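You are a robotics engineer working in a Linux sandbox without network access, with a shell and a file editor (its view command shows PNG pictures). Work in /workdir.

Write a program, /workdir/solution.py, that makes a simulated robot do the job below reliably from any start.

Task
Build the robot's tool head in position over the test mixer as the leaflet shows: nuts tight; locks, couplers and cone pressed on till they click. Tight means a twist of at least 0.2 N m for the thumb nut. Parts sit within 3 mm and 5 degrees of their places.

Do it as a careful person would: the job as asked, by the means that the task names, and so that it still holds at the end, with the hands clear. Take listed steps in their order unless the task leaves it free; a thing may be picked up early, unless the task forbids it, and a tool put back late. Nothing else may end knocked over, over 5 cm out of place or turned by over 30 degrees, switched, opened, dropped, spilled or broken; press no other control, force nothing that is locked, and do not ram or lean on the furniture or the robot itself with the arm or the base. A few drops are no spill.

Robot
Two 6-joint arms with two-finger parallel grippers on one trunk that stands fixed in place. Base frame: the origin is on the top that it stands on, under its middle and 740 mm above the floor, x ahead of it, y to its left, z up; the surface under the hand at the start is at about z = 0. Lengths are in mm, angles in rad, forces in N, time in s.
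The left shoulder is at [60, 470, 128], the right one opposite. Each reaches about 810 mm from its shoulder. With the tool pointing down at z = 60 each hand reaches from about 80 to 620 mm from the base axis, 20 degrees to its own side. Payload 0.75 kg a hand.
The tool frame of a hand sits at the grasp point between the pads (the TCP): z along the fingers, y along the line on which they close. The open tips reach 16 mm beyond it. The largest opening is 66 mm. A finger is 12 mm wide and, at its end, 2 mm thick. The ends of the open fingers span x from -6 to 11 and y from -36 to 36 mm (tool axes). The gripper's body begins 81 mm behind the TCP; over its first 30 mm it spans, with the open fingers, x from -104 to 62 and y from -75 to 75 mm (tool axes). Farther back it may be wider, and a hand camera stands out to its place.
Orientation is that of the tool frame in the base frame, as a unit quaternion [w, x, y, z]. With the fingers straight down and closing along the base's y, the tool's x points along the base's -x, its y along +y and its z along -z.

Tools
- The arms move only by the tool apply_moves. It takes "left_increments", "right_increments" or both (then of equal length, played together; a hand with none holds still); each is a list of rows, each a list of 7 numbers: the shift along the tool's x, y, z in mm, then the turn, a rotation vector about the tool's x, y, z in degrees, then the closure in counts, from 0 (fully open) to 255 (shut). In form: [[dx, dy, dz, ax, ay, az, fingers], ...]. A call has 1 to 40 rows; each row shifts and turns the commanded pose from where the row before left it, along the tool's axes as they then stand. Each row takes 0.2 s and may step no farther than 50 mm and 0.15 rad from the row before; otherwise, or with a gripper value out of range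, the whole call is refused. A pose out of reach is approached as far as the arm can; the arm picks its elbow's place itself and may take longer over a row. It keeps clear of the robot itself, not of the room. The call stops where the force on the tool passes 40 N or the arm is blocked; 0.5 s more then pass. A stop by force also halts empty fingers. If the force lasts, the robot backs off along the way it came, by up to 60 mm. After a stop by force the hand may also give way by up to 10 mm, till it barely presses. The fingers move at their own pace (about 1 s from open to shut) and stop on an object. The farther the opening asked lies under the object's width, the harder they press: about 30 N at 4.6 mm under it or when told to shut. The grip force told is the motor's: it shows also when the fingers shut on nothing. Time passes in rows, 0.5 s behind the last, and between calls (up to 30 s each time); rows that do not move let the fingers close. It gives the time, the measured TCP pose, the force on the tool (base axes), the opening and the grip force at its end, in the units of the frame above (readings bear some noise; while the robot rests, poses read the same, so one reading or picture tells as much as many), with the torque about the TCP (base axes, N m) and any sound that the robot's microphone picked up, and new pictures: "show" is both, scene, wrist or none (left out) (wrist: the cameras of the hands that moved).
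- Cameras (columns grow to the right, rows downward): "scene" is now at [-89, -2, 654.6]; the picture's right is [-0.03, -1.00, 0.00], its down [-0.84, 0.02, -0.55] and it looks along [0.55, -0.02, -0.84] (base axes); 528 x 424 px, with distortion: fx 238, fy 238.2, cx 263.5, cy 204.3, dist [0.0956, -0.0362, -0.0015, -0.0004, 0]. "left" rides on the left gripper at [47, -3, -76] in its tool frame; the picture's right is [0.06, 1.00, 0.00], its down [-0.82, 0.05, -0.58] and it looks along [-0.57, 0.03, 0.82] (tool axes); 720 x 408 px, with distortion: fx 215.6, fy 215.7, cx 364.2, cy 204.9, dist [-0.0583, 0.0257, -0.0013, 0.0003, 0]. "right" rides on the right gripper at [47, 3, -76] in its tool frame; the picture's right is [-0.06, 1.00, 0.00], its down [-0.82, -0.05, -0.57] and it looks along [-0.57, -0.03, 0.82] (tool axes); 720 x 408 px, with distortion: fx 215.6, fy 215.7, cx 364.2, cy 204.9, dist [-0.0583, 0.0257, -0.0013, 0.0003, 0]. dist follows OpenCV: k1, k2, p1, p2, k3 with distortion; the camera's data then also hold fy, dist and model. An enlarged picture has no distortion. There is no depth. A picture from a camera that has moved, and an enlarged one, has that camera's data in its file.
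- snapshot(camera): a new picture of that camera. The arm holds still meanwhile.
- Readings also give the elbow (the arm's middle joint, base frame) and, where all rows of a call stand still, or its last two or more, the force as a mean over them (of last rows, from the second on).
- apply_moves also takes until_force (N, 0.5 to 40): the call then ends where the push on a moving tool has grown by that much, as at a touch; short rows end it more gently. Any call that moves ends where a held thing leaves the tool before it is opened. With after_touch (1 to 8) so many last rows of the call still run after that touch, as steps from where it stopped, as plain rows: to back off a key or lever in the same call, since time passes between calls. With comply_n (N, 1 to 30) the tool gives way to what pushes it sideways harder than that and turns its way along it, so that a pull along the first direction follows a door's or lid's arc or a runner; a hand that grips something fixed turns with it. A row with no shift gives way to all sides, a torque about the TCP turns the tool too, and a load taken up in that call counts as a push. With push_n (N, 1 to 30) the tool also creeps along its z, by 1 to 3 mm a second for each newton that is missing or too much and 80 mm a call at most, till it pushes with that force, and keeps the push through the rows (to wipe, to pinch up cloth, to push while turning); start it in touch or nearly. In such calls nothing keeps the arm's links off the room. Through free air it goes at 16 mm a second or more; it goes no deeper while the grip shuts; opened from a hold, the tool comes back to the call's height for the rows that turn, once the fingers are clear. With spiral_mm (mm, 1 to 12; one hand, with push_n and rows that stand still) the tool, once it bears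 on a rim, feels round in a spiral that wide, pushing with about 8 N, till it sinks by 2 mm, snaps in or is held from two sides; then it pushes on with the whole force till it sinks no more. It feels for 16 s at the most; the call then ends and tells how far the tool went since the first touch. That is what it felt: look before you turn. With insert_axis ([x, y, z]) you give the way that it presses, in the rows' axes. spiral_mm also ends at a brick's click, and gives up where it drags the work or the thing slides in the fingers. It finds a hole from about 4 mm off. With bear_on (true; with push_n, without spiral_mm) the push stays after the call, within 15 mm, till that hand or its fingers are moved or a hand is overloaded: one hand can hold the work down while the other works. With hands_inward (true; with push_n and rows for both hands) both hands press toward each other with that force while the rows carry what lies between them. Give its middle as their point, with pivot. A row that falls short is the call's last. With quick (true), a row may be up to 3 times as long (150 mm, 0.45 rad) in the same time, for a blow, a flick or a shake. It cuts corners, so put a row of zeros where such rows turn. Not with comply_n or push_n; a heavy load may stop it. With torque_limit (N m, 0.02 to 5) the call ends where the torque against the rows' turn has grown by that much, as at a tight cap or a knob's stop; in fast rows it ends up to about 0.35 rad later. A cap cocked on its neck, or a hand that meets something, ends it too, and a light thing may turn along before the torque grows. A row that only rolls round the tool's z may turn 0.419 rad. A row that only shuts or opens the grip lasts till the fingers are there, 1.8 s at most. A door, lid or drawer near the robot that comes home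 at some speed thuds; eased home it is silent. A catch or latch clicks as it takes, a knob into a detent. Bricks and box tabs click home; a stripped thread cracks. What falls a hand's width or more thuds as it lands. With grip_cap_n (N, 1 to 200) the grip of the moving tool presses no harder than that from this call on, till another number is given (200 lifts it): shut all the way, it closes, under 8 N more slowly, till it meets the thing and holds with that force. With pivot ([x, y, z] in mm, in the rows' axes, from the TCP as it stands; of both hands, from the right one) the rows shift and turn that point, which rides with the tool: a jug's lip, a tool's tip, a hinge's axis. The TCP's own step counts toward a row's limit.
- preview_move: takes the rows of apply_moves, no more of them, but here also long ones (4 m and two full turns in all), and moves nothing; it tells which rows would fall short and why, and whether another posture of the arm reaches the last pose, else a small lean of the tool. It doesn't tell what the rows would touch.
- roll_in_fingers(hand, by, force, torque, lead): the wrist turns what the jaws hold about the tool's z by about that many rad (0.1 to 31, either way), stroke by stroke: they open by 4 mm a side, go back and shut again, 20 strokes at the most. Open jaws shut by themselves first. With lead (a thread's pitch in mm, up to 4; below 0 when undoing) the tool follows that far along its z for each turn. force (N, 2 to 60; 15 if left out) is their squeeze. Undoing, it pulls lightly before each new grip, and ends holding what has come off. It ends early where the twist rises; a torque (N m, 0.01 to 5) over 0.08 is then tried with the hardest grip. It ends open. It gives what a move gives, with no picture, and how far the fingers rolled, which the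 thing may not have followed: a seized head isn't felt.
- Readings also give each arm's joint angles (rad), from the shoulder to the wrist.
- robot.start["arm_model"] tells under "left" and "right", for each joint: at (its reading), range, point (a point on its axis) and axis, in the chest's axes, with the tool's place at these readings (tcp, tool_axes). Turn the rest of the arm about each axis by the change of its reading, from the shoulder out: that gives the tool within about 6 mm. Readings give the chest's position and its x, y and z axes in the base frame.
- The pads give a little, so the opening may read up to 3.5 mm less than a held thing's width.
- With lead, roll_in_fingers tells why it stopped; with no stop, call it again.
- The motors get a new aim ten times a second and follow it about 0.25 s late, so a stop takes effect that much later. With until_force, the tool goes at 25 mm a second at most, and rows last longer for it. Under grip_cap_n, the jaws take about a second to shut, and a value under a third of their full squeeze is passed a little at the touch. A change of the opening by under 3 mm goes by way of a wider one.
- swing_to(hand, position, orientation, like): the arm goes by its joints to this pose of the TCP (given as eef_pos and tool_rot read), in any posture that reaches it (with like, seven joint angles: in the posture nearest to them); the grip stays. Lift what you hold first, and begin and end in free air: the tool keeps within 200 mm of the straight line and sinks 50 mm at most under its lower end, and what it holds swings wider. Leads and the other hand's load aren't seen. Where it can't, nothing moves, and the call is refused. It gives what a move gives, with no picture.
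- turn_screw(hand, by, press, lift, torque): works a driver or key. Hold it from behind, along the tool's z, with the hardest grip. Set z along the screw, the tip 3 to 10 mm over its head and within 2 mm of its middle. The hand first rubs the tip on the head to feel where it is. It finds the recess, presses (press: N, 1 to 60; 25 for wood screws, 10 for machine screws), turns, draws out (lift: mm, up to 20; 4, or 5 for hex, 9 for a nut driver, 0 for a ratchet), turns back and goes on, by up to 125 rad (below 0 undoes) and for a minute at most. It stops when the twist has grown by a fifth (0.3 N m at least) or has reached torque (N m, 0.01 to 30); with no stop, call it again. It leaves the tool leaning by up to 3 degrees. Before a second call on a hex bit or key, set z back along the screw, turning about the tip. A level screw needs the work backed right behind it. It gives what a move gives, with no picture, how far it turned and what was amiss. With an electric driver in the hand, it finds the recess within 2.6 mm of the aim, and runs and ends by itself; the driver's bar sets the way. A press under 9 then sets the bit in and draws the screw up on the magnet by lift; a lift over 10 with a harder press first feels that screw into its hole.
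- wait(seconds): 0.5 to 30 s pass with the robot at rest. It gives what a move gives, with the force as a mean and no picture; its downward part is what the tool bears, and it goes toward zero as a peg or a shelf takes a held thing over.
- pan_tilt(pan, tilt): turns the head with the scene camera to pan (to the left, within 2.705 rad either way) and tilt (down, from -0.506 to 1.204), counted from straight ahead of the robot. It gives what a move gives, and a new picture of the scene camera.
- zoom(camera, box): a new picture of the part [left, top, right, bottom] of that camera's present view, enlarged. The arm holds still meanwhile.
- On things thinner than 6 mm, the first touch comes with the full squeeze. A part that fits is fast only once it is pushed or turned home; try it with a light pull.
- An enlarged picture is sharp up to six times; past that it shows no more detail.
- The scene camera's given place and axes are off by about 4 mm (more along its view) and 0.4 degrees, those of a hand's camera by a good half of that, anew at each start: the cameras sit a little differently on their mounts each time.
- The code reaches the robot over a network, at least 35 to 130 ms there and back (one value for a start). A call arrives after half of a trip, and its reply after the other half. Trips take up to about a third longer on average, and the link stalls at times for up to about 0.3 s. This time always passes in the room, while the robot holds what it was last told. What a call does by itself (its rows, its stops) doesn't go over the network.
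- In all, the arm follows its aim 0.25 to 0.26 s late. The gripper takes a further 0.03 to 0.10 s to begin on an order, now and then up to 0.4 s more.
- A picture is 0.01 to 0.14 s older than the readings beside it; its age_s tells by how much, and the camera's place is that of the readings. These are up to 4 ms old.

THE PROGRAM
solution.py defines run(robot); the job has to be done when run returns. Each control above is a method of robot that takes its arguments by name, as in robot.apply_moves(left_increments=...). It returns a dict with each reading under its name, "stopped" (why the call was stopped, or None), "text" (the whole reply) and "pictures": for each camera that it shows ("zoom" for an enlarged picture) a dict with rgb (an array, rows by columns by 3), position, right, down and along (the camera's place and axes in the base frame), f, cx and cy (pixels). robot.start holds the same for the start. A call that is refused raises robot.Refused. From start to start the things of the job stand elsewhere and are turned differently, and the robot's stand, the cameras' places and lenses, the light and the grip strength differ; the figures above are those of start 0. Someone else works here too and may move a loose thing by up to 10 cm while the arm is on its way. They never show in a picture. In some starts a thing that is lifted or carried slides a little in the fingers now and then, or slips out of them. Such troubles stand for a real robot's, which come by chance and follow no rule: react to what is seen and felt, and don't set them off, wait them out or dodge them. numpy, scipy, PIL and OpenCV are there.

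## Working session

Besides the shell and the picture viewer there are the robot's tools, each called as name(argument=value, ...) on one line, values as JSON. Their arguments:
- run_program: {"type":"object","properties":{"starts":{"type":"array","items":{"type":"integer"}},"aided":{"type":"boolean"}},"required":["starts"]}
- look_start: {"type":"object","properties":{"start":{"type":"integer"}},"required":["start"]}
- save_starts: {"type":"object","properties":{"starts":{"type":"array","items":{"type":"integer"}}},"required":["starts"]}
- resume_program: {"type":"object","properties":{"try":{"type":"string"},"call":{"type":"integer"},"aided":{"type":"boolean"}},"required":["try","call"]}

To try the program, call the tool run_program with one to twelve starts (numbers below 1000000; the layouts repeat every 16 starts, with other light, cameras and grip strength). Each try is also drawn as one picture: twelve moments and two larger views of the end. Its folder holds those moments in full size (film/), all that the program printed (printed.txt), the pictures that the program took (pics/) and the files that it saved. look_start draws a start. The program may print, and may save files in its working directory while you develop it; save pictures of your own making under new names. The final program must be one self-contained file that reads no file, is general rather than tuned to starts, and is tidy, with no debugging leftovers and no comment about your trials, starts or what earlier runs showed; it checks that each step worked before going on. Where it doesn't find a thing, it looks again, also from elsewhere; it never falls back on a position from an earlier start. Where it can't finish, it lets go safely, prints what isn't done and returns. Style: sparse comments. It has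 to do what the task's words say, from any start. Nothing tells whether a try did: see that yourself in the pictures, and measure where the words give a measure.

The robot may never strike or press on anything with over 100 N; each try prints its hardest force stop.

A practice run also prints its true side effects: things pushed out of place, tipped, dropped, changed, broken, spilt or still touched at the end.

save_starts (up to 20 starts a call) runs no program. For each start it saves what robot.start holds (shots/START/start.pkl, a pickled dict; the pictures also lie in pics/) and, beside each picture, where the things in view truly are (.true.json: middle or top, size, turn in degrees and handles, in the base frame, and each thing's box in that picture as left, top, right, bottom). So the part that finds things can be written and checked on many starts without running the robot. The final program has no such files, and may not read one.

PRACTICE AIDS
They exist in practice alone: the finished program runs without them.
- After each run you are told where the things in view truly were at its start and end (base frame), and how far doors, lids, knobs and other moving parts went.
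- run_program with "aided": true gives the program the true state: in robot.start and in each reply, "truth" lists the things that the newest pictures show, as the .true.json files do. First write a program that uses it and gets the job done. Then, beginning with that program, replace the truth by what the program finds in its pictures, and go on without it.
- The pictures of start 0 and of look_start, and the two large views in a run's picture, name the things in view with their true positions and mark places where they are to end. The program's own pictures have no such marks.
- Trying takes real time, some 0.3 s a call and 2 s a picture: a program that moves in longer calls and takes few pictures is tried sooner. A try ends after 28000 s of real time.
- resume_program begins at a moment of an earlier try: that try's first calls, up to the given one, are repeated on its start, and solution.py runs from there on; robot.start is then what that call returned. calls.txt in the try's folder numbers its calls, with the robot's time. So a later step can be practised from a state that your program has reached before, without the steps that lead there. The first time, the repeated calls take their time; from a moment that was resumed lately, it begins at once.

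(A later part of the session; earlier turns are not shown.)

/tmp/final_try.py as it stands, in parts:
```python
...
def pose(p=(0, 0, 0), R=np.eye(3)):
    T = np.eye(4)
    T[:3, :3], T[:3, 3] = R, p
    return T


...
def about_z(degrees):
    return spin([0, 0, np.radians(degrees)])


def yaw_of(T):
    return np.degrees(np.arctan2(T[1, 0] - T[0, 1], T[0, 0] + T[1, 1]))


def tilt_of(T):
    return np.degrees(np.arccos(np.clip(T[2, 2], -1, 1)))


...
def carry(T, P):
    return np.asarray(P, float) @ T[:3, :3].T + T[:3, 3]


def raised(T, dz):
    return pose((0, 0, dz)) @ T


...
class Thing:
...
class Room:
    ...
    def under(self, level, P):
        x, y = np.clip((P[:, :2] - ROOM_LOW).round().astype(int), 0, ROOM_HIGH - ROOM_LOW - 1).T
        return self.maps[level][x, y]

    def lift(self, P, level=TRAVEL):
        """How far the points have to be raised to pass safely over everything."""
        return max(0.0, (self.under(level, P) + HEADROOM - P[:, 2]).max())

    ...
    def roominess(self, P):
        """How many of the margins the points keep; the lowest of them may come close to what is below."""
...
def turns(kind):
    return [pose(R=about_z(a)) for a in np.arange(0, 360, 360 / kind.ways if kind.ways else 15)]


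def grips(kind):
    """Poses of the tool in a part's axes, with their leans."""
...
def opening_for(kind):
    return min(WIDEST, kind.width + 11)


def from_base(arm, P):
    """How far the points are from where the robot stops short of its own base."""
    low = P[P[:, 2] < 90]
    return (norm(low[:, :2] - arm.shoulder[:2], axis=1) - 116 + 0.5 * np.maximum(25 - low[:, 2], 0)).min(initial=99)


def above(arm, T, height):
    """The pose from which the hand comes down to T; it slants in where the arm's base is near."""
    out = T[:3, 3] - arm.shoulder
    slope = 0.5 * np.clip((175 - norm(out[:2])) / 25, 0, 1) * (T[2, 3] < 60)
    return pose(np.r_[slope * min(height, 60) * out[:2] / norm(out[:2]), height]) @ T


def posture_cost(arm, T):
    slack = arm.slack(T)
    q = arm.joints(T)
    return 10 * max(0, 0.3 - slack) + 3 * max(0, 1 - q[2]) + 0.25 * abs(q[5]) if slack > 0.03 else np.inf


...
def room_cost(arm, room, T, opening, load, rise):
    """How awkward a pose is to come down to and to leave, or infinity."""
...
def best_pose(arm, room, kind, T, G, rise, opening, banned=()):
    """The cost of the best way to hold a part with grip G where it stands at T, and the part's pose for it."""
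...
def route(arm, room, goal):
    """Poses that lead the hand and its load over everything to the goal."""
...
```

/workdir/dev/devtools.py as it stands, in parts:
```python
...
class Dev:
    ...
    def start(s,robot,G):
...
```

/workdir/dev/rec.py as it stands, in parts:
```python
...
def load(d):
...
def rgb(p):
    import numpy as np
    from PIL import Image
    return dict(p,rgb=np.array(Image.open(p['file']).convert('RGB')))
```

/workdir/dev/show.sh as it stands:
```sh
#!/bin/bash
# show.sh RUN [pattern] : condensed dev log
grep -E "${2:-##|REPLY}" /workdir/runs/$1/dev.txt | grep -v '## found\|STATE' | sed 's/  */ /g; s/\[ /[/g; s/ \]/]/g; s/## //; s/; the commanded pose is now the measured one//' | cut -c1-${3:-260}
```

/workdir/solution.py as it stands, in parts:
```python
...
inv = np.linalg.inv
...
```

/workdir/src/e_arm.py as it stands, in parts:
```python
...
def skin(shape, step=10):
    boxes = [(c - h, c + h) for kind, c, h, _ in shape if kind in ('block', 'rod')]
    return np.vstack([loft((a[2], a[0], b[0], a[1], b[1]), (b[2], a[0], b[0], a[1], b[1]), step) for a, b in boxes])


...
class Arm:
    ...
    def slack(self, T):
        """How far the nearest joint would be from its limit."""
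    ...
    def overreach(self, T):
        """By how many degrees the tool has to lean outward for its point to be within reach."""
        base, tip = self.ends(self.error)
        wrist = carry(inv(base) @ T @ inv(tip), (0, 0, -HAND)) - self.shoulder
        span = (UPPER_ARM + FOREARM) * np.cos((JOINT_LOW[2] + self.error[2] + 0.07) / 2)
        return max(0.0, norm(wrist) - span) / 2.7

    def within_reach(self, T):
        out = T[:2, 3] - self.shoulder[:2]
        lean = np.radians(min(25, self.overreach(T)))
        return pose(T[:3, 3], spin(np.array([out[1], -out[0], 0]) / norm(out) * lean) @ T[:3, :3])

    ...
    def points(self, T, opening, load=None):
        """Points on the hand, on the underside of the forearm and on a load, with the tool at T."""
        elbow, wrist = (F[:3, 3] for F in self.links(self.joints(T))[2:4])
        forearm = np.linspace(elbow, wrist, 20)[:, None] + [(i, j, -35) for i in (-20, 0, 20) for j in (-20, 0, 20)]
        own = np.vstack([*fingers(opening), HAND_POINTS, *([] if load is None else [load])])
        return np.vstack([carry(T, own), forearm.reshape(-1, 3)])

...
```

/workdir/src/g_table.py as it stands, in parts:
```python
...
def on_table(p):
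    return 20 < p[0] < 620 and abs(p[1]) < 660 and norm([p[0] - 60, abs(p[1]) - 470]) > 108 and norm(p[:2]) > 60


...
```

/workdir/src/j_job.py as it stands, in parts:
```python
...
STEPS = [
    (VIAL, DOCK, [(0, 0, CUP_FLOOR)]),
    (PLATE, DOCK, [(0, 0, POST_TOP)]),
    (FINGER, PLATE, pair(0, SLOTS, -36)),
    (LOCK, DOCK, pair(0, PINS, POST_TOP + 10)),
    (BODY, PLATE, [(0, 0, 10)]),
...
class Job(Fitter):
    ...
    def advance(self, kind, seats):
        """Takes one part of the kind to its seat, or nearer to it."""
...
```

View /workdir/dev/m.png

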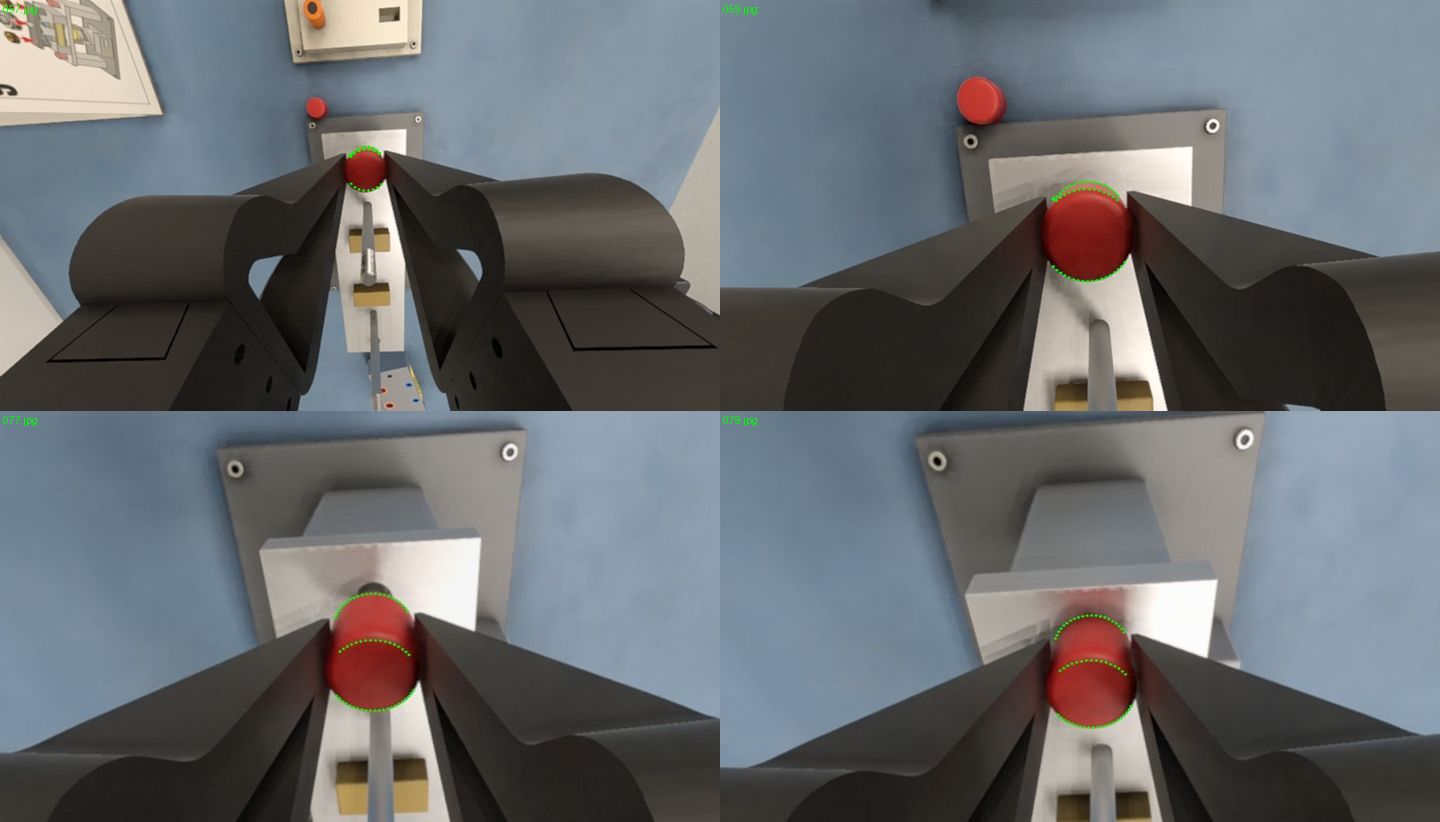

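```bash
cd /workdir; for r in runs/02[2-8]_start* runs/031_start*; do sed 's/  */ /g; s/\[ /[/g; s/ \]/]/g' $r/dev.txt | grep -A1 " slid " | grep -v "^--" | paste - - | awk -v r=${r#runs/} '{s=$3; for(i=1;i<=NF;i++) if($i=="snug"){n=$(i+1); k=i}; if (s>n+0.2) print r, $0}' | sed 's/ sd .*//; s/\t\[[0-9]*\]//' | cut -c1-150; done | awk '{ if ($0 ~ /held/) print }' | sed 's/ x \[.*//' | sort -t'#' -k2.5 | awk '{print}' | head -70
```

```text
031_start10 [215] slid 0.49 [8.1 0.2 8.9 -0.1 -13. 0.1] snug 0.00 fit#68 held dock lock 0.00 0
031_start14 [204] slid 0.94 [1.3 -0.5 -2.6 -0. 4.2 0.] snug 0.00 fit#64 held dock lock 0.00 0
031_start9 [215] slid 0.93 [1.1 0. -2.2 -0. 1.1 0.] snug 0.64 fit#69 held dock lock 0.64 30
028_start0 [172] slid 0.91 [-2. -0.4 3.8 0. 1.4 0.] snug 0.70 fit#57 held dock lock 0.70 19
028_start5 [191] slid 0.96 [-0.9 -0.1 3.2 -0.1 -0.5 0.1] snug 0.75 fit#65 held dock lock 0.75 26
031_start11 [264] slid 0.86 [-1. 0. 1. -0.1 7.6 0.] snug 0.60 fit#77 held dock lock 0.86 49
031_start17 [206] slid 0.86 [-0.9 0. 1.4 -0.1 8. 0.] snug 0.63 fit#65 held dock lock 0.86 49
031_start14 [178] slid 0.89 [-0.6 0. 0.7 0. 8. -0.] snug 0.58 fit#57 held dock lock 0.89 47
031_start29 [203] slid 0.90 [-0.6 0.1 0.8 -0. 7.3 0.] snug 0.61 fit#69 held dock lock 0.90 47
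031_start9 [191] slid 0.90 [-0.6 0.1 0.3 -0.1 6.9 0.] snug 0.58 fit#60 held dock lock 0.90 48
031_start10 [181] slid 0.92 [1.5 -0.3 -3.8 -0.1 0.4 -0.] snug 0.62 fit#59 held dock lock 0.92 42
031_start22 [198] slid 0.94 [1.3 0.2 -2.9 0.1 -0.3 0.] snug 0.62 fit#68 held dock lock 0.94 45
028_start3 [209] slid 0.96 [0.9 0.1 -2.2 -0. -0.3 -0.] snug 0.74 fit#69 held dock lock 0.96 44
031_start12 [193] slid 0.96 [1.8 -0.2 -4.2 -0. -0.1 -0.] snug 0.73 fit#64 held dock lock 0.96 48
028_start3 [277] slid 0.76 [-0. 0. -0.2 -0.2 4.5 -0.1] snug 0.33 fit#90 held gripper body 0.76 359
031_start9 [248] slid 0.85 [0. 0. -0. 0.1 4. 0.2] snug 0.34 fit#81 held gripper body 0.85 360
031_start12 [163] slid 0.82 [0.1 -0.2 -3.4 0.4 3.2 -0.1] snug 0.57 fit#52 held gripper finger 0.82 150
031_start17 [131] slid 0.86 [-1.8 -0.1 4.4 0.2 1.5 -0.1] snug 0.62 fit#40 held gripper finger 0.86 147
026_start2 [865] slid 0.62 [-1.9 0.3 -4.8 0.1 9.6 -0.1] snug 0.30 fit#24 held thumb nut 0.62 119
028_start1 [447] slid 0.97 [2.9 0.2 -6.4 0. -10.4 0.] snug 0.46 fit#137 held finger sensor 0.46 44
028_start1 [450] slid 0.76 [2.4 0.1 -2.9 0. -5.6 0.] snug 0.47 fit#138 held finger sensor 0.47 44
028_start1 [500] slid 0.87 [1.1 0.1 -2.7 0. -6. 0.] snug 0.66 fit#154 held finger sensor 0.87 65
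031_start11 [673] slid 0.70 [-1.7 -0.2 -6.7 -0. -3.3 0.] snug 0.44 fit#190 held thumb nut 0.70 116
031_start9 [659] slid 0.89 [1.3 -0.1 2.4 0. 8.2 0.] snug 0.63 fit#165 held thumb nut 0.89 74
```

```bash
cd /workdir; for r in runs/02[2-8]_start* runs/031_start*; do grep -q "not where" $r/dev.txt && { echo -n "${r#runs/}: "; sed 's/  */ /g; s/\[ /[/g; s/ \]/]/g' $r/dev.txt | awk '/## carry/{c=$0} /not where/{print c; k=$5" "$6; f=1} f&&/## carry/{print "      ", $0; f=0}' | cut -c1-130; }; done; cat dev/u2.py; cat dev/truth.py
```

```text
022_start6: [241] ## carry gripper body right 0.19 [159.8 -0.9 0.] [289.1 -93.4 104.] lean 0.00 yaw 90.15 89.99
028_start4: [413] ## carry spacer sleeve right 0.75 [110.9 49.3 0.] [239.2 -91. 138.] lean 0.00
       [426] ## carry spacer sleeve right 10.57 [59.6 -28.8 -0.] [239.2 -91. 138.] lean 30.00
028_start5: [490] ## carry flange bar left 4.72 [508.7 105.9 -0.] [160. 0. 0.] lean 20.00
       [503] ## carry flange bar left 3.37 [444.1 175.2 -0.] [160. 0. 0.] lean 0.00
028_start7: [362] ## carry spacer sleeve right 0.67 [159.8 0.2 0.] [289.1 -146.3 138.] lean 0.00
       [375] ## carry spacer sleeve right 2.50 [215.6 72.3 -0.] [289.1 -146.3 138.] lean 10.00
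031_start10: [655] ## carry thumb nut right 7.67 [193.2 -484.7 -0.] [135. -150. 0.] lean 30.00
       [664] ## carry thumb nut right 5.38 [177.4 -392.6 -0.] [135. -150. 0.] lean 30.00
031_start14: [154] ## carry dock lock right 2.36 [479.4 -222.2 -0.] [297.6 -79.8 104.] lean 15.00
       [166] ## carry dock lock right 0.75 [412.2 -230.8 -0.] [297.6 -79.8 104.] lean 0.00
031_start17: [458] ## carry flange bar left 5.36 [450. 44.3 -0.] [160. 0. 0.] lean 20.00
031_start9: [44] ## carry setting vial right 0.47 [177.2 63.1 -0.] [286.2 -51.9 16.] lean 10.00
       [55] ## carry setting vial right 0.01 [179.6 11.2 -0.] [286.2 -51.9 16.] lean 0.00
"""offline planning test with truth layouts"""
import sys,time; sys.path[:0]=['dev','src']
import rec
from h_job import *
from truth import truth
np.set_printoptions(linewidth=200,suppress=True,precision=0)
KN=dict(dock=DOCK,tray=TRAY,vial=VIAL,plate=PLATE,finger=FINGER,lock=LOCK,body=BODY,sensor=SENSOR,coupler=COUPLER,sleeve=SLEEVE,bar=BAR,nut=NUT,cone=CONE)
class R: pass
def make(s):
    r=R(); r.start=rec.load('runs/011_start0')[0][2]; r.start['pictures']={c:rec.rgb(p) for c,p in r.start['pictures'].items()}
    j=Job(r); t=j.table; t.strangers=[np.zeros(ROOM_HIGH-ROOM_LOW,np.float32)]*4
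    for n,x,y,z,yaw in truth(s):
        th=Thing(KN[n],pose((x,y,TRAY_TOP-KN[n].sunk if KN[n].sunk else 0),about_z(yaw)))
        if n=='dock': t.dock=th
        elif n=='tray': t.tray=th
        else: t.loose.append(th)
    return j
if __name__=='__main__':
  for s in map(int,sys.argv[1:]):
    j=make(s); t=j.table; out=[]; t0=time.time()
    def pick(arm,thing,way):
        arm.tool=arm.rest; arm.opening=opening_for(thing.kind); route(arm,t.room(),above(arm,way.start@way.grip,60))
        t.loose.remove(thing); arm.load=thing; arm.held=inv(way.grip); arm.tool=above(arm,way.start@way.grip,50)
        try: route(arm,t.room(),raised(way.end,thing.kind.entry+20)@way.grip)
        except Trouble: out.append('NOROUTE')
        out.append(f"{thing.kind.name.split()[-1]}:{arm.side[0]}{180-tilt_of(way.grip):.0f}/{way.cost:.1f}"+(f"@{way.end[:2,3]}" if way.end[2,3]==0 else ''))
    def mount(arm,T): arm.load.T=T; t.built.append(arm.load); arm.load=None
    def down(arm,T): arm.load.T=T; t.loose.append(arm.load); arm.load=None
    j.pick,j.mount,j.set_down=pick,mount,down
    for kind,parent,places in STEPS[:-1]:
        for _ in range(5):
            seats=j.seats(parent,places)
            if not seats: break
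            try: j.advance(kind,seats)
            except Trouble as e: out.append(str(e).upper()); t.built.append(Thing(kind,seats[0]))
    print(s,t.dock.T[:2,3],round(time.time()-t0),' '.join(out),flush=True)
import json,glob
NAME={'setting vial':'vial','carrier plate':'plate','gripper finger':'finger','gripper body':'body','finger sensor':'sensor','air coupler':'coupler','spacer sleeve':'sleeve','flange bar':'bar','thumb nut':'nut','dock lock':'lock','changer cone':'cone'}
def truth(s):
    out={}
    for f in glob.glob(f'/workdir/shots/{s%16}/pics/*.true.json'):
        for t in json.load(open(f))['things']:
            if t['name'] in NAME: out[(NAME[t['name']],*t['centre'][:2])]=(t['yaw']+90,t['foot_top_z'],t['size'])
    L=[(k[0],k[1],k[2],v[1][0],v[0]) for k,v in out.items()]
    f=max([l for l in L if l[0]=='finger'],key=lambda l:l[2])
    return L+[('dock',f[1]+25,f[2]+185,0,0),('tray',f[1]+30,f[2]-75,0,0)]
if __name__=='__main__':
    seen=set()
    for s in range(16):
        for f in glob.glob(f'/workdir/shots/{s}/pics/*.true.json'):
            for t in json.load(open(f))['things']:
                if t['name'] not in seen: seen.add(t['name']); print(t['name'],t['size'],t.get('foot_top_z'),t.get('centre'))
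    for s in range(16): print(s,len(truth(s)),[(l[0],int(l[1]),int(l[2])) for l in truth(s) if l[0] in('cone','nut','lock','dock')])
```

```bash
cd /workdir; nproc; free -g | head -2; cat > dev/mc.py <<'E'
"""python3 dev/mc.py N LAYOUT...: how often a moved part has no plan"""
import os; os.environ['OMP_NUM_THREADS']=os.environ['OPENBLAS_NUM_THREADS']='1'
import sys,time,glob,pickle; sys.path[:0]=['/workdir/dev','/workdir/src']
import rec
import j_job
from j_job import *
np.set_printoptions(linewidth=200,suppress=True,precision=0)
RUN={0:'028_start0',1:'031_start17',2:'022_start2',3:'028_start3',4:'028_start4',5:'028_start5',6:'031_start22',7:'028_start7',13:'031_start29',**{k:f'031_start{k}' for k in(8,9,10,11,12,14,15)}}
class R: pass
def make(run,k=0):
    r=R(); r.start=rec.load('/workdir/runs/011_start0')[0][2]; r.start['pictures']={c:rec.rgb(p) for c,p in r.start['pictures'].items()}
    j=Job(r); DEV.load(j,f'/workdir/runs/{run}/state_{k}.pkl',j_job.__dict__); return j
def main(N,s):
    rng=np.random.default_rng(s); j=make(RUN[s]); t=j.table; out=[]; t0=time.time(); bad=[]; n=[0]
    def trial(thing,seat):
        T0=thing.T; room=t.room(thing); foot=skin(thing.kind.shape); k=0
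        while k<N:
            a=rng.uniform(0,7); thing.T=pose(T0[:3,3]+rng.uniform(50,100)*np.array([np.cos(a),np.sin(a),0]),about_z(rng.uniform(-30,30))@T0[:3,:3])
            if room.under(2,carry(thing.T,foot)).any() or not on_table(thing.T[:2,3]): k+=0.05; continue
            k+=1; n[0]+=1
            if not t.can_pick(j.arms,thing): bad.append((s,thing.kind.name,thing.T[:2,3].round().tolist(),round(yaw_of(thing.T)),len(t.built)))
        thing.T=T0
    def can_pick(arms,thing):
        room=t.room(thing); kind=thing.kind
        return any(best_pose(arm,room,kind,thing.T,G,max(40,thing.caught+6),opening_for(kind))[0]<np.inf for G,lean in grips(kind) for arm in arms)
    t.can_pick=can_pick
    def pick(thing,way):
        arm=way.arm
        if not thing.kind.sunk: trial(thing,None)
        arm.tool=arm.rest; arm.opening=opening_for(thing.kind)
        try: route(arm,t.room(),above(arm,way.start@way.grip,60))
        except Trouble: out.append('NOROUTE1')
        t.loose.remove(thing); arm.load=thing; arm.held=inv(way.grip); arm.tool=above(arm,way.start@way.grip,50)
        try: route(arm,t.room(),raised(way.end,thing.kind.entry+20)@way.grip)
        except Trouble: out.append('NOROUTE')
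        out.append(f"{thing.kind.name.split()[-1]}:{arm.side[0]}{180-tilt_of(way.grip):.0f}/{way.cost:.1f}"+('@' if way.end[2,3]==0 else ''))
    def mount(arm,T): arm.load.T=T; t.built.append(arm.load); arm.load=None
    def down(arm,T): arm.load.T=T; t.loose.append(arm.load); arm.load=None
    j.pick,j.mount,j.set_down=pick,mount,down
    for kind,parent,places in STEPS:
        for _ in range(6):
            seats=j.seats(parent,places)
            if not seats: break
            try: j.advance(kind,seats)
            except Trouble as e: out.append(str(e).upper()); t.built.append(Thing(kind,seats[0])); t.loose.remove(next(x for x in t.loose if x.kind is kind))
    print(s,t.dock.T[:2,3],round(time.time()-t0),'s',' '.join(out)); print('  BAD',len(bad),'of',n[0],[b[1:] for b in bad],flush=True)
    pickle.dump(bad,open(f'/tmp/bad_{s}.pkl','wb'))
if __name__=='__main__':
    for s in sys.argv[2:]: main(int(sys.argv[1]),int(s))
E
export MALLOC_TRIM_THRESHOLD_=1000000000 MALLOC_MMAP_THRESHOLD_=1000000000; time python3 dev/mc.py 6 8
```

```text
2
               total        used        free      shared  buff/cache   available
Mem:               3           0           3           0           0           3
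8 [283. -93.] 29 s vial:r10/1.2 plate:l0/5.8@ plate:r0/0.2 finger:r0/0.9 finger:r0/1.2 lock:r0/1.3 lock:r10/5.4 body:r20/2.1 sensor:r0/0.5 sensor:r0/0.8 coupler:r0/0.5 coupler:r0/0.6 sleeve:l20/2.9 sleeve:l10/4.0@ sleeve:r0/0.8 NO HAND GETS AT THE FLANGE BAR nut:r0/0.9 nut:r30/10.8@ nut:r0/0.8 cone:r0/0.8
  BAD 0 of 78 []
real	0m29.983s
user	0m29.060s
sys	0m0.457s
```

```bash
cd /workdir; export MALLOC_TRIM_THRESHOLD_=1000000000 MALLOC_MMAP_THRESHOLD_=1000000000; (python3 dev/mc.py 15 0 1 2 3 4 5 6 7 > /tmp/o1.txt 2>&1 &); timeout 570 python3 dev/mc.py 15 9 10 11 12 13 14 15 > /tmp/o2.txt 2>&1; sleep 20; grep -h BAD /tmp/o1.txt /tmp/o2.txt; grep -h "NO\|rror" /tmp/o1.txt /tmp/o2.txt
```

```text
  BAD 6 of 186 [('carrier plate', [332.0, 280.0], -2, 1), ('carrier plate', [102.0, 52.0], -171, 1), ('flange bar', [528.0, 238.0], 19, 13), ('flange bar', [532.0, 208.0], 23, 13), ('flange bar', [533.0, 257.0], 11, 13), ('flange bar', [530.0, 186.0], -6, 13)]
  BAD 8 of 235 [('carrier plate', [93.0, -25.0], -175, 1), ('carrier plate', [96.0, -36.0], -178, 1), ('carrier plate', [104.0, 8.0], -152, 1), ('flange bar', [507.0, 58.0], -15, 13), ('flange bar', [539.0, 17.0], -10, 13), ('flange bar', [541.0, 63.0], -14, 13), ('flange bar', [535.0, 68.0], -18, 13), ('flange bar', [79.0, 33.0], -172, 13)]
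  BAD 12 of 222 [('carrier plate', [108.0, -4.0], -165, 1), ('carrier plate', [73.0, -56.0], 160, 1), ('carrier plate', [94.0, 10.0], -167, 1), ('carrier plate', [99.0, 8.0], -173, 1), ('flange bar', [550.0, 102.0], 19, 13), ('flange bar', [555.0, 61.0], 14, 13), ('flange bar', [547.0, 166.0], 15, 13), ('flange bar', [543.0, 117.0], 19, 13), ('flange bar', [71.0, -9.0], 168, 13), ('flange bar', [89.0, -6.0], -173, 13), ('flange bar', [200.0, -41.0], 180, 13), ('flange bar', [71.0, -18.0], 179, 13)]
  BAD 7 of 230 [('flange bar', [541.0, 75.0], -17, 13), ('flange bar', [550.0, 36.0], -9, 13), ('flange bar', [578.0, 43.0], -62, 13), ('flange bar', [548.0, 94.0], -63, 13), ('flange bar', [545.0, 31.0], -24, 13), ('flange bar', [553.0, 49.0], -49, 13), ('flange bar', [538.0, 142.0], -16, 13)]
  BAD 1 of 191 [('flange bar', [321.0, 56.0], 0, 13)]
  BAD 6 of 236 [('carrier plate', [295.0, 105.0], -20, 1), ('carrier plate', [155.0, 67.0], -166, 1), ('carrier plate', [74.0, -66.0], 166, 1), ('carrier plate', [153.0, 60.0], -156, 1), ('flange bar', [564.0, 50.0], 29, 13), ('flange bar', [549.0, 75.0], 5, 13)]
  BAD 5 of 177 [('carrier plate', [419.0, 188.0], -8, 1), ('carrier plate', [253.0, 215.0], 9, 1), ('carrier plate', [80.0, -37.0], 158, 1), ('carrier plate', [78.0, 69.0], -166, 1), ('carrier plate', [66.0, -66.0], 151, 1)]
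  BAD 13 of 232 [('carrier plate', [326.0, 122.0], -18, 1), ('carrier plate', [308.0, 272.0], 23, 1), ('carrier plate', [393.0, 243.0], -7, 1), ('gripper body', [92.0, 4.0], -1, 6), ('flange bar', [530.0, 164.0], 11, 13), ('flange bar', [529.0, 115.0], 10, 13), ('flange bar', [523.0, 116.0], -27, 13), ('flange bar', [509.0, 172.0], 3, 13), ('flange bar', [205.0, -30.0], 179, 13), ('flange bar', [78.0, -10.0], 170, 13), ('flange bar', [72.0, 8.0], -165, 13), ('flange bar', [104.0, 10.0], -179, 13), ('flange bar', [96.0, -26.0], 168, 13)]
  BAD 11 of 235 [('carrier plate', [84.0, 18.0], -170, 1), ('carrier plate', [107.0, -20.0], -179, 1), ('carrier plate', [90.0, 6.0], -166, 1), ('carrier plate', [96.0, -18.0], 160, 1), ('carrier plate', [100.0, -35.0], 174, 1), ('carrier plate', [92.0, 6.0], -170, 1), ('carrier plate', [82.0, -50.0], 175, 1), ('flange bar', [514.0, 154.0], 5, 13), ('flange bar', [526.0, 167.0], -8, 13), ('flange bar', [532.0, 166.0], 12, 13), ('flange bar', [199.0, -75.0], -177, 13)]
  BAD 6 of 215 [('carrier plate', [374.0, 101.0], 24, 1), ('carrier plate', [102.0, 17.0], 168, 1), ('carrier plate', [91.0, 6.0], -178, 1), ('flange bar', [521.0, 107.0], 2, 13), ('flange bar', [67.0, -30.0], 171, 13), ('flange bar', [78.0, 31.0], -163, 13)]
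  BAD 11 of 232 [('carrier plate', [281.0, 186.0], 6, 1), ('carrier plate', [197.0, 16.0], 155, 1), ('carrier plate', [87.0, -49.0], 174, 1), ('carrier plate', [102.0, -2.0], 178, 1), ('carrier plate', [106.0, -1.0], 165, 1), ('flange bar', [552.0, 189.0], -5, 13), ('flange bar', [569.0, 55.0], -23, 13), ('flange bar', [552.0, 135.0], -12, 13), ('flange bar', [559.0, 133.0], 6, 13), ('flange bar', [557.0, 177.0], -5, 13), ('flange bar', [561.0, 81.0], -36, 13)]
  BAD 0 of 176 []
  BAD 3 of 179 [('flange bar', [555.0, 166.0], -32, 13), ('flange bar', [576.0, 171.0], -13, 13), ('flange bar', [528.0, 96.0], -37, 13)]
9 [286. -52.] 34 s vial:r10/0.5 plate:l0/3.3@ plate:r0/0.2 finger:r0/0.8 finger:r15/2.2 lock:r0/1.2 lock:r10/5.8 body:l20/3.6 sensor:r0/0.5 sensor:r10/1.1 coupler:r0/0.6 coupler:r0/0.7 sleeve:l10/1.3 sleeve:l0/3.8@ sleeve:r0/0.7 NO HAND GETS AT THE FLANGE BAR nut:r0/0.7 nut:r0/6.9 cone:r0/1.3
12 [288. -94.] 36 s vial:r0/0.6 plate:l0/3.8@ plate:r0/0.2 finger:r0/0.9 finger:r0/1.2 lock:r15/3.7 NO HAND GETS AT THE DOCK LOCK body:l0/3.3@ body:r0/0.2 sensor:r0/0.6 sensor:r0/0.9 coupler:r0/0.7 coupler:r0/0.7 sleeve:l20/2.9 sleeve:l0/3.7@ sleeve:r0/0.7 bar:l10/3.5@ bar:r0/0.2 nut:r0/0.7 nut:r30/5.4@ nut:r0/0.8 cone:r0/1.7
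15 [290.  -0.] 55 s vial:l0/0.4 plate:l0/1.3 finger:r10/1.3 finger:r15/1.8 lock:r0/1.7 NO HAND GETS AT THE DOCK LOCK body:l10/0.7 sensor:r10/1.0 sensor:r10/2.0 coupler:r0/1.1 coupler:r10/1.4 sleeve:l0/0.8 sleeve:l15/6.9@ sleeve:r0/0.8 bar:l10/2.3 nut:r0/1.5 nut:r15/4.4@ nut:l0/0.8 cone:r10/2.2
```

```bash
cd /workdir; grep "plan dock lock" runs/031_start12/dev.txt runs/031_start15/dev.txt | sed 's/  */ /g' | cut -c1-260; grep "plan flange" runs/031_start8/dev.txt runs/031_start9/dev.txt runs/031_start17/dev.txt | sed 's/  */ /g' | cut -c1-330 | awk 'NR==1||NR==8||NR==9||NR==10||NR==11'; dev/show.sh 031_start15 'carry dock|carry gripper f' ; dev/show.sh 031_start12 'carry dock'
```

```text
runs/031_start12/dev.txt:[180] plan dock lock picks [inf inf inf inf inf inf inf inf inf inf 2.3 inf 3. inf] puts [ 0.7 inf 1. inf 2. inf 3.8 inf 6.6 10.8 1.4 inf 4.1 inf]
runs/031_start12/dev.txt:[180] plan dock lock picks [inf inf inf inf inf inf inf inf inf inf 2.3 inf 3. inf] puts [1. 2.1 1. 1. 2.1 2. 3.9 3.7 6.5 6.4 1.9 1.9 4.6 4.1]
runs/031_start12/dev.txt:[180] plan dock lock picks [inf inf inf inf inf inf inf inf inf inf inf inf inf inf] puts [ 0.7 inf 1. inf 2. inf 3.8 inf 6.6 10.8 1.4 inf 4.1 inf]
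runs/031_start12/dev.txt:[180] plan dock lock picks [inf inf inf inf inf inf inf inf inf inf inf inf inf inf] puts [1. 2.1 1. 1. 2.1 2. 3.9 3.7 6.5 6.4 1.9 1.9 4.6 4.1]
runs/031_start12/dev.txt:[212] plan dock lock picks [inf inf inf inf inf inf inf inf inf inf inf inf inf inf] puts [1. 2.1 1. 1. 2.1 2. 3.9 3.7 6.5 6.4 1.9 1.9 4.5 4.1]
runs/031_start12/dev.txt:[219] plan dock lock picks [0.2 inf 0.8 inf 1.1 inf 1.2 inf 2.4 inf 0.6 inf 2.1 inf] puts [1. 2.1 1. 1. 2.1 2. 3.9 3.7 6.5 6.4 1.9 1.9 4.5 4.1]
runs/031_start15/dev.txt:[156] plan dock lock picks [1. inf 0.8 inf 1.1 inf 1.8 inf 2.5 inf 1. inf 1.5 inf] puts [0.6 inf 0.9 inf 1.9 3.1 3.8 3.9 6.5 6.4 1.5 5.5 4. 5.3]
runs/031_start15/dev.txt:[156] plan dock lock picks [1. inf 0.8 inf 1.1 inf 1.8 inf 2.5 inf 1. inf 1.5 inf] puts [inf 0.6 inf 0.9 2.9 1.9 3.9 3.7 6.4 6.5 5.2 1.5 5.3 4. ]
runs/031_start15/dev.txt:[156] plan dock lock picks [inf inf inf inf inf inf inf inf inf inf inf inf inf inf] puts [0.6 inf 0.9 inf 1.9 3.1 3.8 3.9 6.5 6.4 1.5 5.5 4. 5.3]
runs/031_start15/dev.txt:[156] plan dock lock picks [inf inf inf inf inf inf inf inf inf inf inf inf inf inf] puts [inf 0.6 inf 0.9 2.9 1.9 3.9 3.7 6.4 6.5 5.2 1.5 5.3 4. ]
runs/031_start15/dev.txt:[184] plan dock lock picks [inf inf inf inf inf inf inf inf inf inf inf inf inf inf] puts [inf 0.6 inf 0.9 2.9 1.9 3.9 3.7 6.4 6.5 5.2 1.5 5.3 4. ]
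runs/031_start15/dev.txt:[191] plan dock lock picks [2.3 inf 4.3 inf 2. inf 1.1 inf 1.8 inf 0.9 inf 2.4 inf] puts [inf 0.6 inf 0.9 2.9 1.9 3.9 3.7 6.4 6.5 5.2 1.5 5.3 4. ]
runs/031_start8/dev.txt:[403] plan flange bar picks [inf inf inf inf inf inf inf inf inf inf inf inf inf inf] puts [0.1 inf 0.5 inf 1.6 inf 3.4 4. 6. 5.9 1.2 inf 3.8 4.3]
runs/031_start9/dev.txt:[426] plan flange bar picks [inf 0.8 inf 0.6 inf 0.9 inf 1.9 inf 3.5 inf 0.5 inf 1.8] puts [0.3 inf 0.5 inf 1.6 2.2 3.4 3.4 5.9 6.4 1.4 3. 3.8 3.8]
runs/031_start17/dev.txt:[458] plan flange bar picks [inf inf inf 3. inf 1.7 4.1 1.6 3.5 2. inf 2.3 4.2 1.7] puts [0.1 inf 0.5 inf 1.6 inf 3.4 4.5 6. 5.9 1.2 inf 3.8 4.5]
runs/031_start17/dev.txt:[469] plan flange bar picks [inf inf inf inf inf inf inf inf inf inf inf inf inf inf] puts [0.1 inf 0.5 inf 1.6 inf 3.4 4.5 6. 5.9 1.2 inf 3.8 4.5]
runs/031_start17/dev.txt:[474] plan flange bar picks [inf inf inf inf inf inf inf inf inf inf inf inf inf inf] puts [0.1 inf 0.5 inf 1.6 inf 3.4 4.5 6. 5.9 1.2 inf 3.8 4.5]
[103] carry gripper finger right 1.27 [265.5 -184.8 6.] [290.3 -23.7 58.] lean 10.00
[129] carry gripper finger right 1.79 [265.5 -239.8 6.] [290.2 23.3 58.] lean 15.00
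[156] carry dock lock right 1.67 [359.5 -127.7 -0.] [290.4 -82.2 104.] lean 0.00
[191] carry dock lock right 4.86 [487.7 -131.6 -0.] [290.2 81.8 104.] lean 20.00
[180] carry dock lock right 3.73 [408.4 -263.9 -0.] [289. -176.3 104.] lean 15.00
[219] carry dock lock right 1.20 [479.6 -176.5 -0.] [287.2 -12.3 104.] lean 0.00
```

```bash
cd /workdir; cat > dev/why.py <<'E'
from mc import *
def why(j,thing):
    t=j.table; room=t.room(thing); kind=thing.kind; opening=opening_for(kind)
    for G,lean in grips(kind):
        load=carry(inv(G),skin(kind.shape))
        for arm in j.arms:
            res=[]
            for turn in turns(kind):
                T=thing.T@turn@G
                if arm.slack(T)<=0.03: continue
                P=arm.points(T,opening); roomy=room.roominess(P); lift=room.lift(arm.points(T,opening,load)); top=above(arm,T,max(60,lift))
                w=''
                if not roomy:
                    k=np.argmax(room.under(0,P)-P[:,2]); w=f'hit at {P[k]} h {room.under(0,P)[k]:.0f}'
                res.append(f'[yaw {yaw_of(turn):.0f} slack {arm.slack(T):.2f} roomy {roomy} {w} base {from_base(arm,P):.0f} lift {lift:.0f} low {arm.overreach(above(arm,T,40)):.0f} high {arm.overreach(top):.0f} topslack {arm.slack(arm.within_reach(top)):.2f} = {posture_cost(arm,T)+room_cost(arm,room,T,opening,load,40):.1f}]')
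            if res: print(arm.side[0],lean,G[:2,3],*res[:3])
if __name__=='__main__':
    j=make(sys.argv[1],int(sys.argv[2])); th=next(x for x in j.table.loose if sys.argv[3] in x.kind.name)
    if len(sys.argv)>4: th.T=pose((float(sys.argv[4]),float(sys.argv[5]),0),about_z(float(sys.argv[6])))
    print(th.T[:3,3],yaw_of(th.T)); why(j,th)
E
cd dev; python3 why.py 031_start8 8 bar; python3 why.py 031_start22 8 bar 539 17 -10;  python3 why.py 028_start0 8 bar 528 238 19; python3 why.py 031_start22 1 plate 96 -18 160; python3 why.py 031_start22 8 bar 78 -10 170; python3 why.py 031_start22 8 bar 205 -30 170
```

```text
[552.  39.  -0.] -10.842101901136425
[539.  17.   0.] -10.0
[528. 238.   0.] 19.0
l 0 [0. 3.] [yaw 0 slack 0.28 roomy 0 hit at [579. 228.  83.] h 215 base 99 lift 207 low 0 high 5 topslack 0.10 = inf] [yaw 180 slack 0.25 roomy 0 hit at [578. 223.  62.] h 215 base 99 lift 207 low 0 high 7 topslack 0.11 = inf]
l 10 [0. 1.] [yaw 0 slack 0.17 roomy 0 hit at [579. 221.  58.] h 215 base 99 lift 208 low 0 high 13 topslack 0.12 = inf] [yaw 180 slack 0.34 roomy 0 hit at [584. 306.  93.] h 215 base 99 lift 201 low 0 high 0 topslack 0.17 = inf]
l 20 [-0. -1.] [yaw 180 slack 0.40 roomy 0 hit at [579. 319.  85.] h 216 base 99 lift 195 low 0 high 0 topslack 0.43 = inf]
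l 30 [-0. -3.] [yaw 180 slack 0.44 roomy 0 hit at [578. 325.  78.] h 216 base 99 lift 188 low 0 high 0 topslack 0.63 = inf]
l 40 [-0. -5.] [yaw 180 slack 0.42 roomy 0 hit at [578. 324.  76.] h 216 base 99 lift 179 low 0 high 0 topslack 0.69 = inf]
l -15 [0. 6.] [yaw 0 slack 0.39 roomy 0 hit at [583. 308.  90.] h 215 base 99 lift 197 low 0 high 0 topslack 0.37 = inf] [yaw 180 slack 0.07 roomy 0 hit at [579. 214.  48.] h 216 base 99 lift 210 low 0 high 19 topslack 0.13 = inf]
l -30 [0. 9.] [yaw 0 slack 0.45 roomy 0 hit at [579. 320.  79.] h 216 base 99 lift 189 low 0 high 0 topslack 0.65 = inf]
[ 96. -18.   0.] 160.0
r 0 [0. 3.] [yaw 180 slack 0.49 roomy 0 hit at [29. 16. 99.] h 700 base 99 lift 687 low 0 high 115 topslack -1.00 = inf]
l 0 [0. 3.] [yaw 0 slack 0.36 roomy 0 hit at [ 17. -16.  99.] h 700 base 99 lift 687 low 0 high 124 topslack -1.00 = inf] [yaw 180 slack 0.25 roomy 0 hit at [29. 16. 99.] h 700 base 99 lift 687 low 0 high 123 topslack -1.00 = inf]
[ 78. -10.   0.] 170.0
r 0 [0. 3.] [yaw 180 slack 0.47 roomy 0 hit at [34. -1. 68.] h 700 base 99 lift 698 low 0 high 120 topslack -1.00 = inf]
l 0 [0. 3.] [yaw 0 slack 0.39 roomy 0 hit at [34. -2. 75.] h 700 base 99 lift 698 low 0 high 127 topslack -1.00 = inf] [yaw 180 slack 0.03 roomy 0 hit at [34. -1. 68.] h 700 base 99 lift 698 low 0 high 126 topslack -1.00 = inf]
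r 10 [0. 1.] [yaw 180 slack 0.57 roomy 0 hit at [ 32. -13.  68.] h 700 base 99 lift 696 low 0 high 112 topslack -1.00 = inf]
l 10 [0. 1.] [yaw 0 slack 0.49 roomy 0 hit at [33. -8. 71.] h 700 base 99 lift 696 low 0 high 119 topslack -1.00 = inf]
r 20 [-0. -1.] [yaw 180 slack 0.31 roomy 0 hit at [33. -7. 72.] h 700 base 99 lift 700 low 0 high 105 topslack -1.00 = inf]
l 20 [-0. -1.] [yaw 0 slack 0.31 roomy 0 hit at [34. -1. 73.] h 700 base 99 lift 695 low 0 high 109 topslack -1.00 = inf]
r 30 [-0. -3.] [yaw 180 slack 0.05 roomy 0 hit at [33. -8. 86.] h 700 base 99 lift 698 low 0 high 94 topslack -1.00 = inf]
l 30 [-0. -3.] [yaw 0 slack 0.06 roomy 0 hit at [34. -1. 79.] h 700 base 99 lift 695 low 0 high 99 topslack -1.00 = inf]
r -15 [0. 6.] [yaw 180 slack 0.29 roomy 0 hit at [34. -2. 71.] h 700 base 99 lift 698 low 0 high 129 topslack -1.00 = inf]
l -15 [0. 6.] [yaw 0 slack 0.19 roomy 0 hit at [ 32. -13.  68.] h 700 base 99 lift 698 low 0 high 135 topslack -1.00 = inf] [yaw 180 slack 0.12 roomy 0 hit at [34. -2. 71.] h 700 base 99 lift 698 low 0 high 113 topslack -1.00 = inf]
r -30 [0. 9.] [yaw 0 slack 0.03 roomy 0 hit at [ -2. -31.  95.] h 700 base 99 lift 699 low 0 high 93 topslack -1.00 = inf] [yaw 180 slack 0.06 roomy 0 hit at [18. 28. 99.] h 700 base 99 lift 696 low 0 high 133 topslack -1.00 = inf]
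l -30 [0. 9.] [yaw 180 slack 0.05 roomy 0 hit at [18. 28. 99.] h 700 base 99 lift 696 low 0 high 98 topslack -1.00 = inf]
[205. -30.   0.] 170.0
r 0 [0. 3.] [yaw 180 slack 0.45 roomy 0 hit at [279. -42.  98.] h 158 base 99 lift 122 low 0 high 0 topslack 0.58 = inf]
l 0 [0. 3.] [yaw 0 slack 0.25 roomy 0 hit at [277. -52.  98.] h 158 base 99 lift 122 low 0 high 0 topslack 0.28 = inf] [yaw 180 slack 0.27 roomy 0 hit at [279. -42.  98.] h 158 base 99 lift 122 low 0 high 0 topslack 0.28 = inf]
r 10 [0. 1.] [yaw 180 slack 0.55 roomy 0 hit at [272. -80.  94.] h 157 base 99 lift 121 low 0 high 0 topslack 0.71 = inf]
l 10 [0. 1.] [yaw 0 slack 0.36 roomy 0 hit at [279. -44. 101.] h 158 base 99 lift 121 low 0 high 0 topslack 0.47 = inf] [yaw 180 slack 0.13 roomy 0 hit at [272. -80.  94.] h 157 base 99 lift 121 low 0 high 3 topslack 0.08 = inf]
r 20 [-0. -1.] [yaw 180 slack 0.33 roomy 0 hit at [272. -80.  93.] h 157 base 99 lift 125 low 0 high 0 topslack 0.70 = inf]
l 20 [-0. -1.] [yaw 0 slack 0.45 roomy 0 hit at [280. -35. 103.] h 138 base 99 lift 120 low 0 high 0 topslack 0.59 = inf]
r 30 [-0. -3.] [yaw 180 slack 0.07 roomy 0 hit at [ 266. -114.   74.] h 157 base 99 lift 126 low 0 high 0 topslack 0.46 = inf]
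l 30 [-0. -3.] [yaw 0 slack 0.24 roomy 0 hit at [286.  -5.  93.] h 122 base 99 lift 119 low 0 high 0 topslack 0.55 = inf]
l 40 [-0. -5.] [yaw 0 slack 0.12 roomy 0 hit at [225. -31.   2.] h 10 base 99 lift 115 low 0 high 0 topslack 0.35 = inf]
r -15 [0. 6.] [yaw 0 slack 0.08 roomy 0 hit at [263. -82.  92.] h 157 base 99 lift 125 low 0 high 0 topslack 0.05 = inf] [yaw 180 slack 0.27 roomy 0 hit at [278. -48. 104.] h 158 base 99 lift 121 low 0 high 0 topslack 0.26 = inf]
l -15 [0. 6.] [yaw 180 slack 0.42 roomy 0 hit at [278. -48. 104.] h 158 base 99 lift 121 low 0 high 0 topslack 0.36 = inf]
r -30 [0. 9.] [yaw 0 slack 0.07 roomy 0 hit at [ 267. -110.   75.] h 157 base 99 lift 130 low 0 high 0 topslack 0.15 = inf] [yaw 180 slack 0.03 roomy 0 hit at [285.  -9.  95.] h 122 base 99 lift 119 low 0 high 4 topslack -0.03 = inf]
l -30 [0. 9.] [yaw 180 slack 0.23 roomy 0 hit at [285.  -9.  95.] h 122 base 99 lift 119 low 0 high 0 topslack 0.54 = inf]
```

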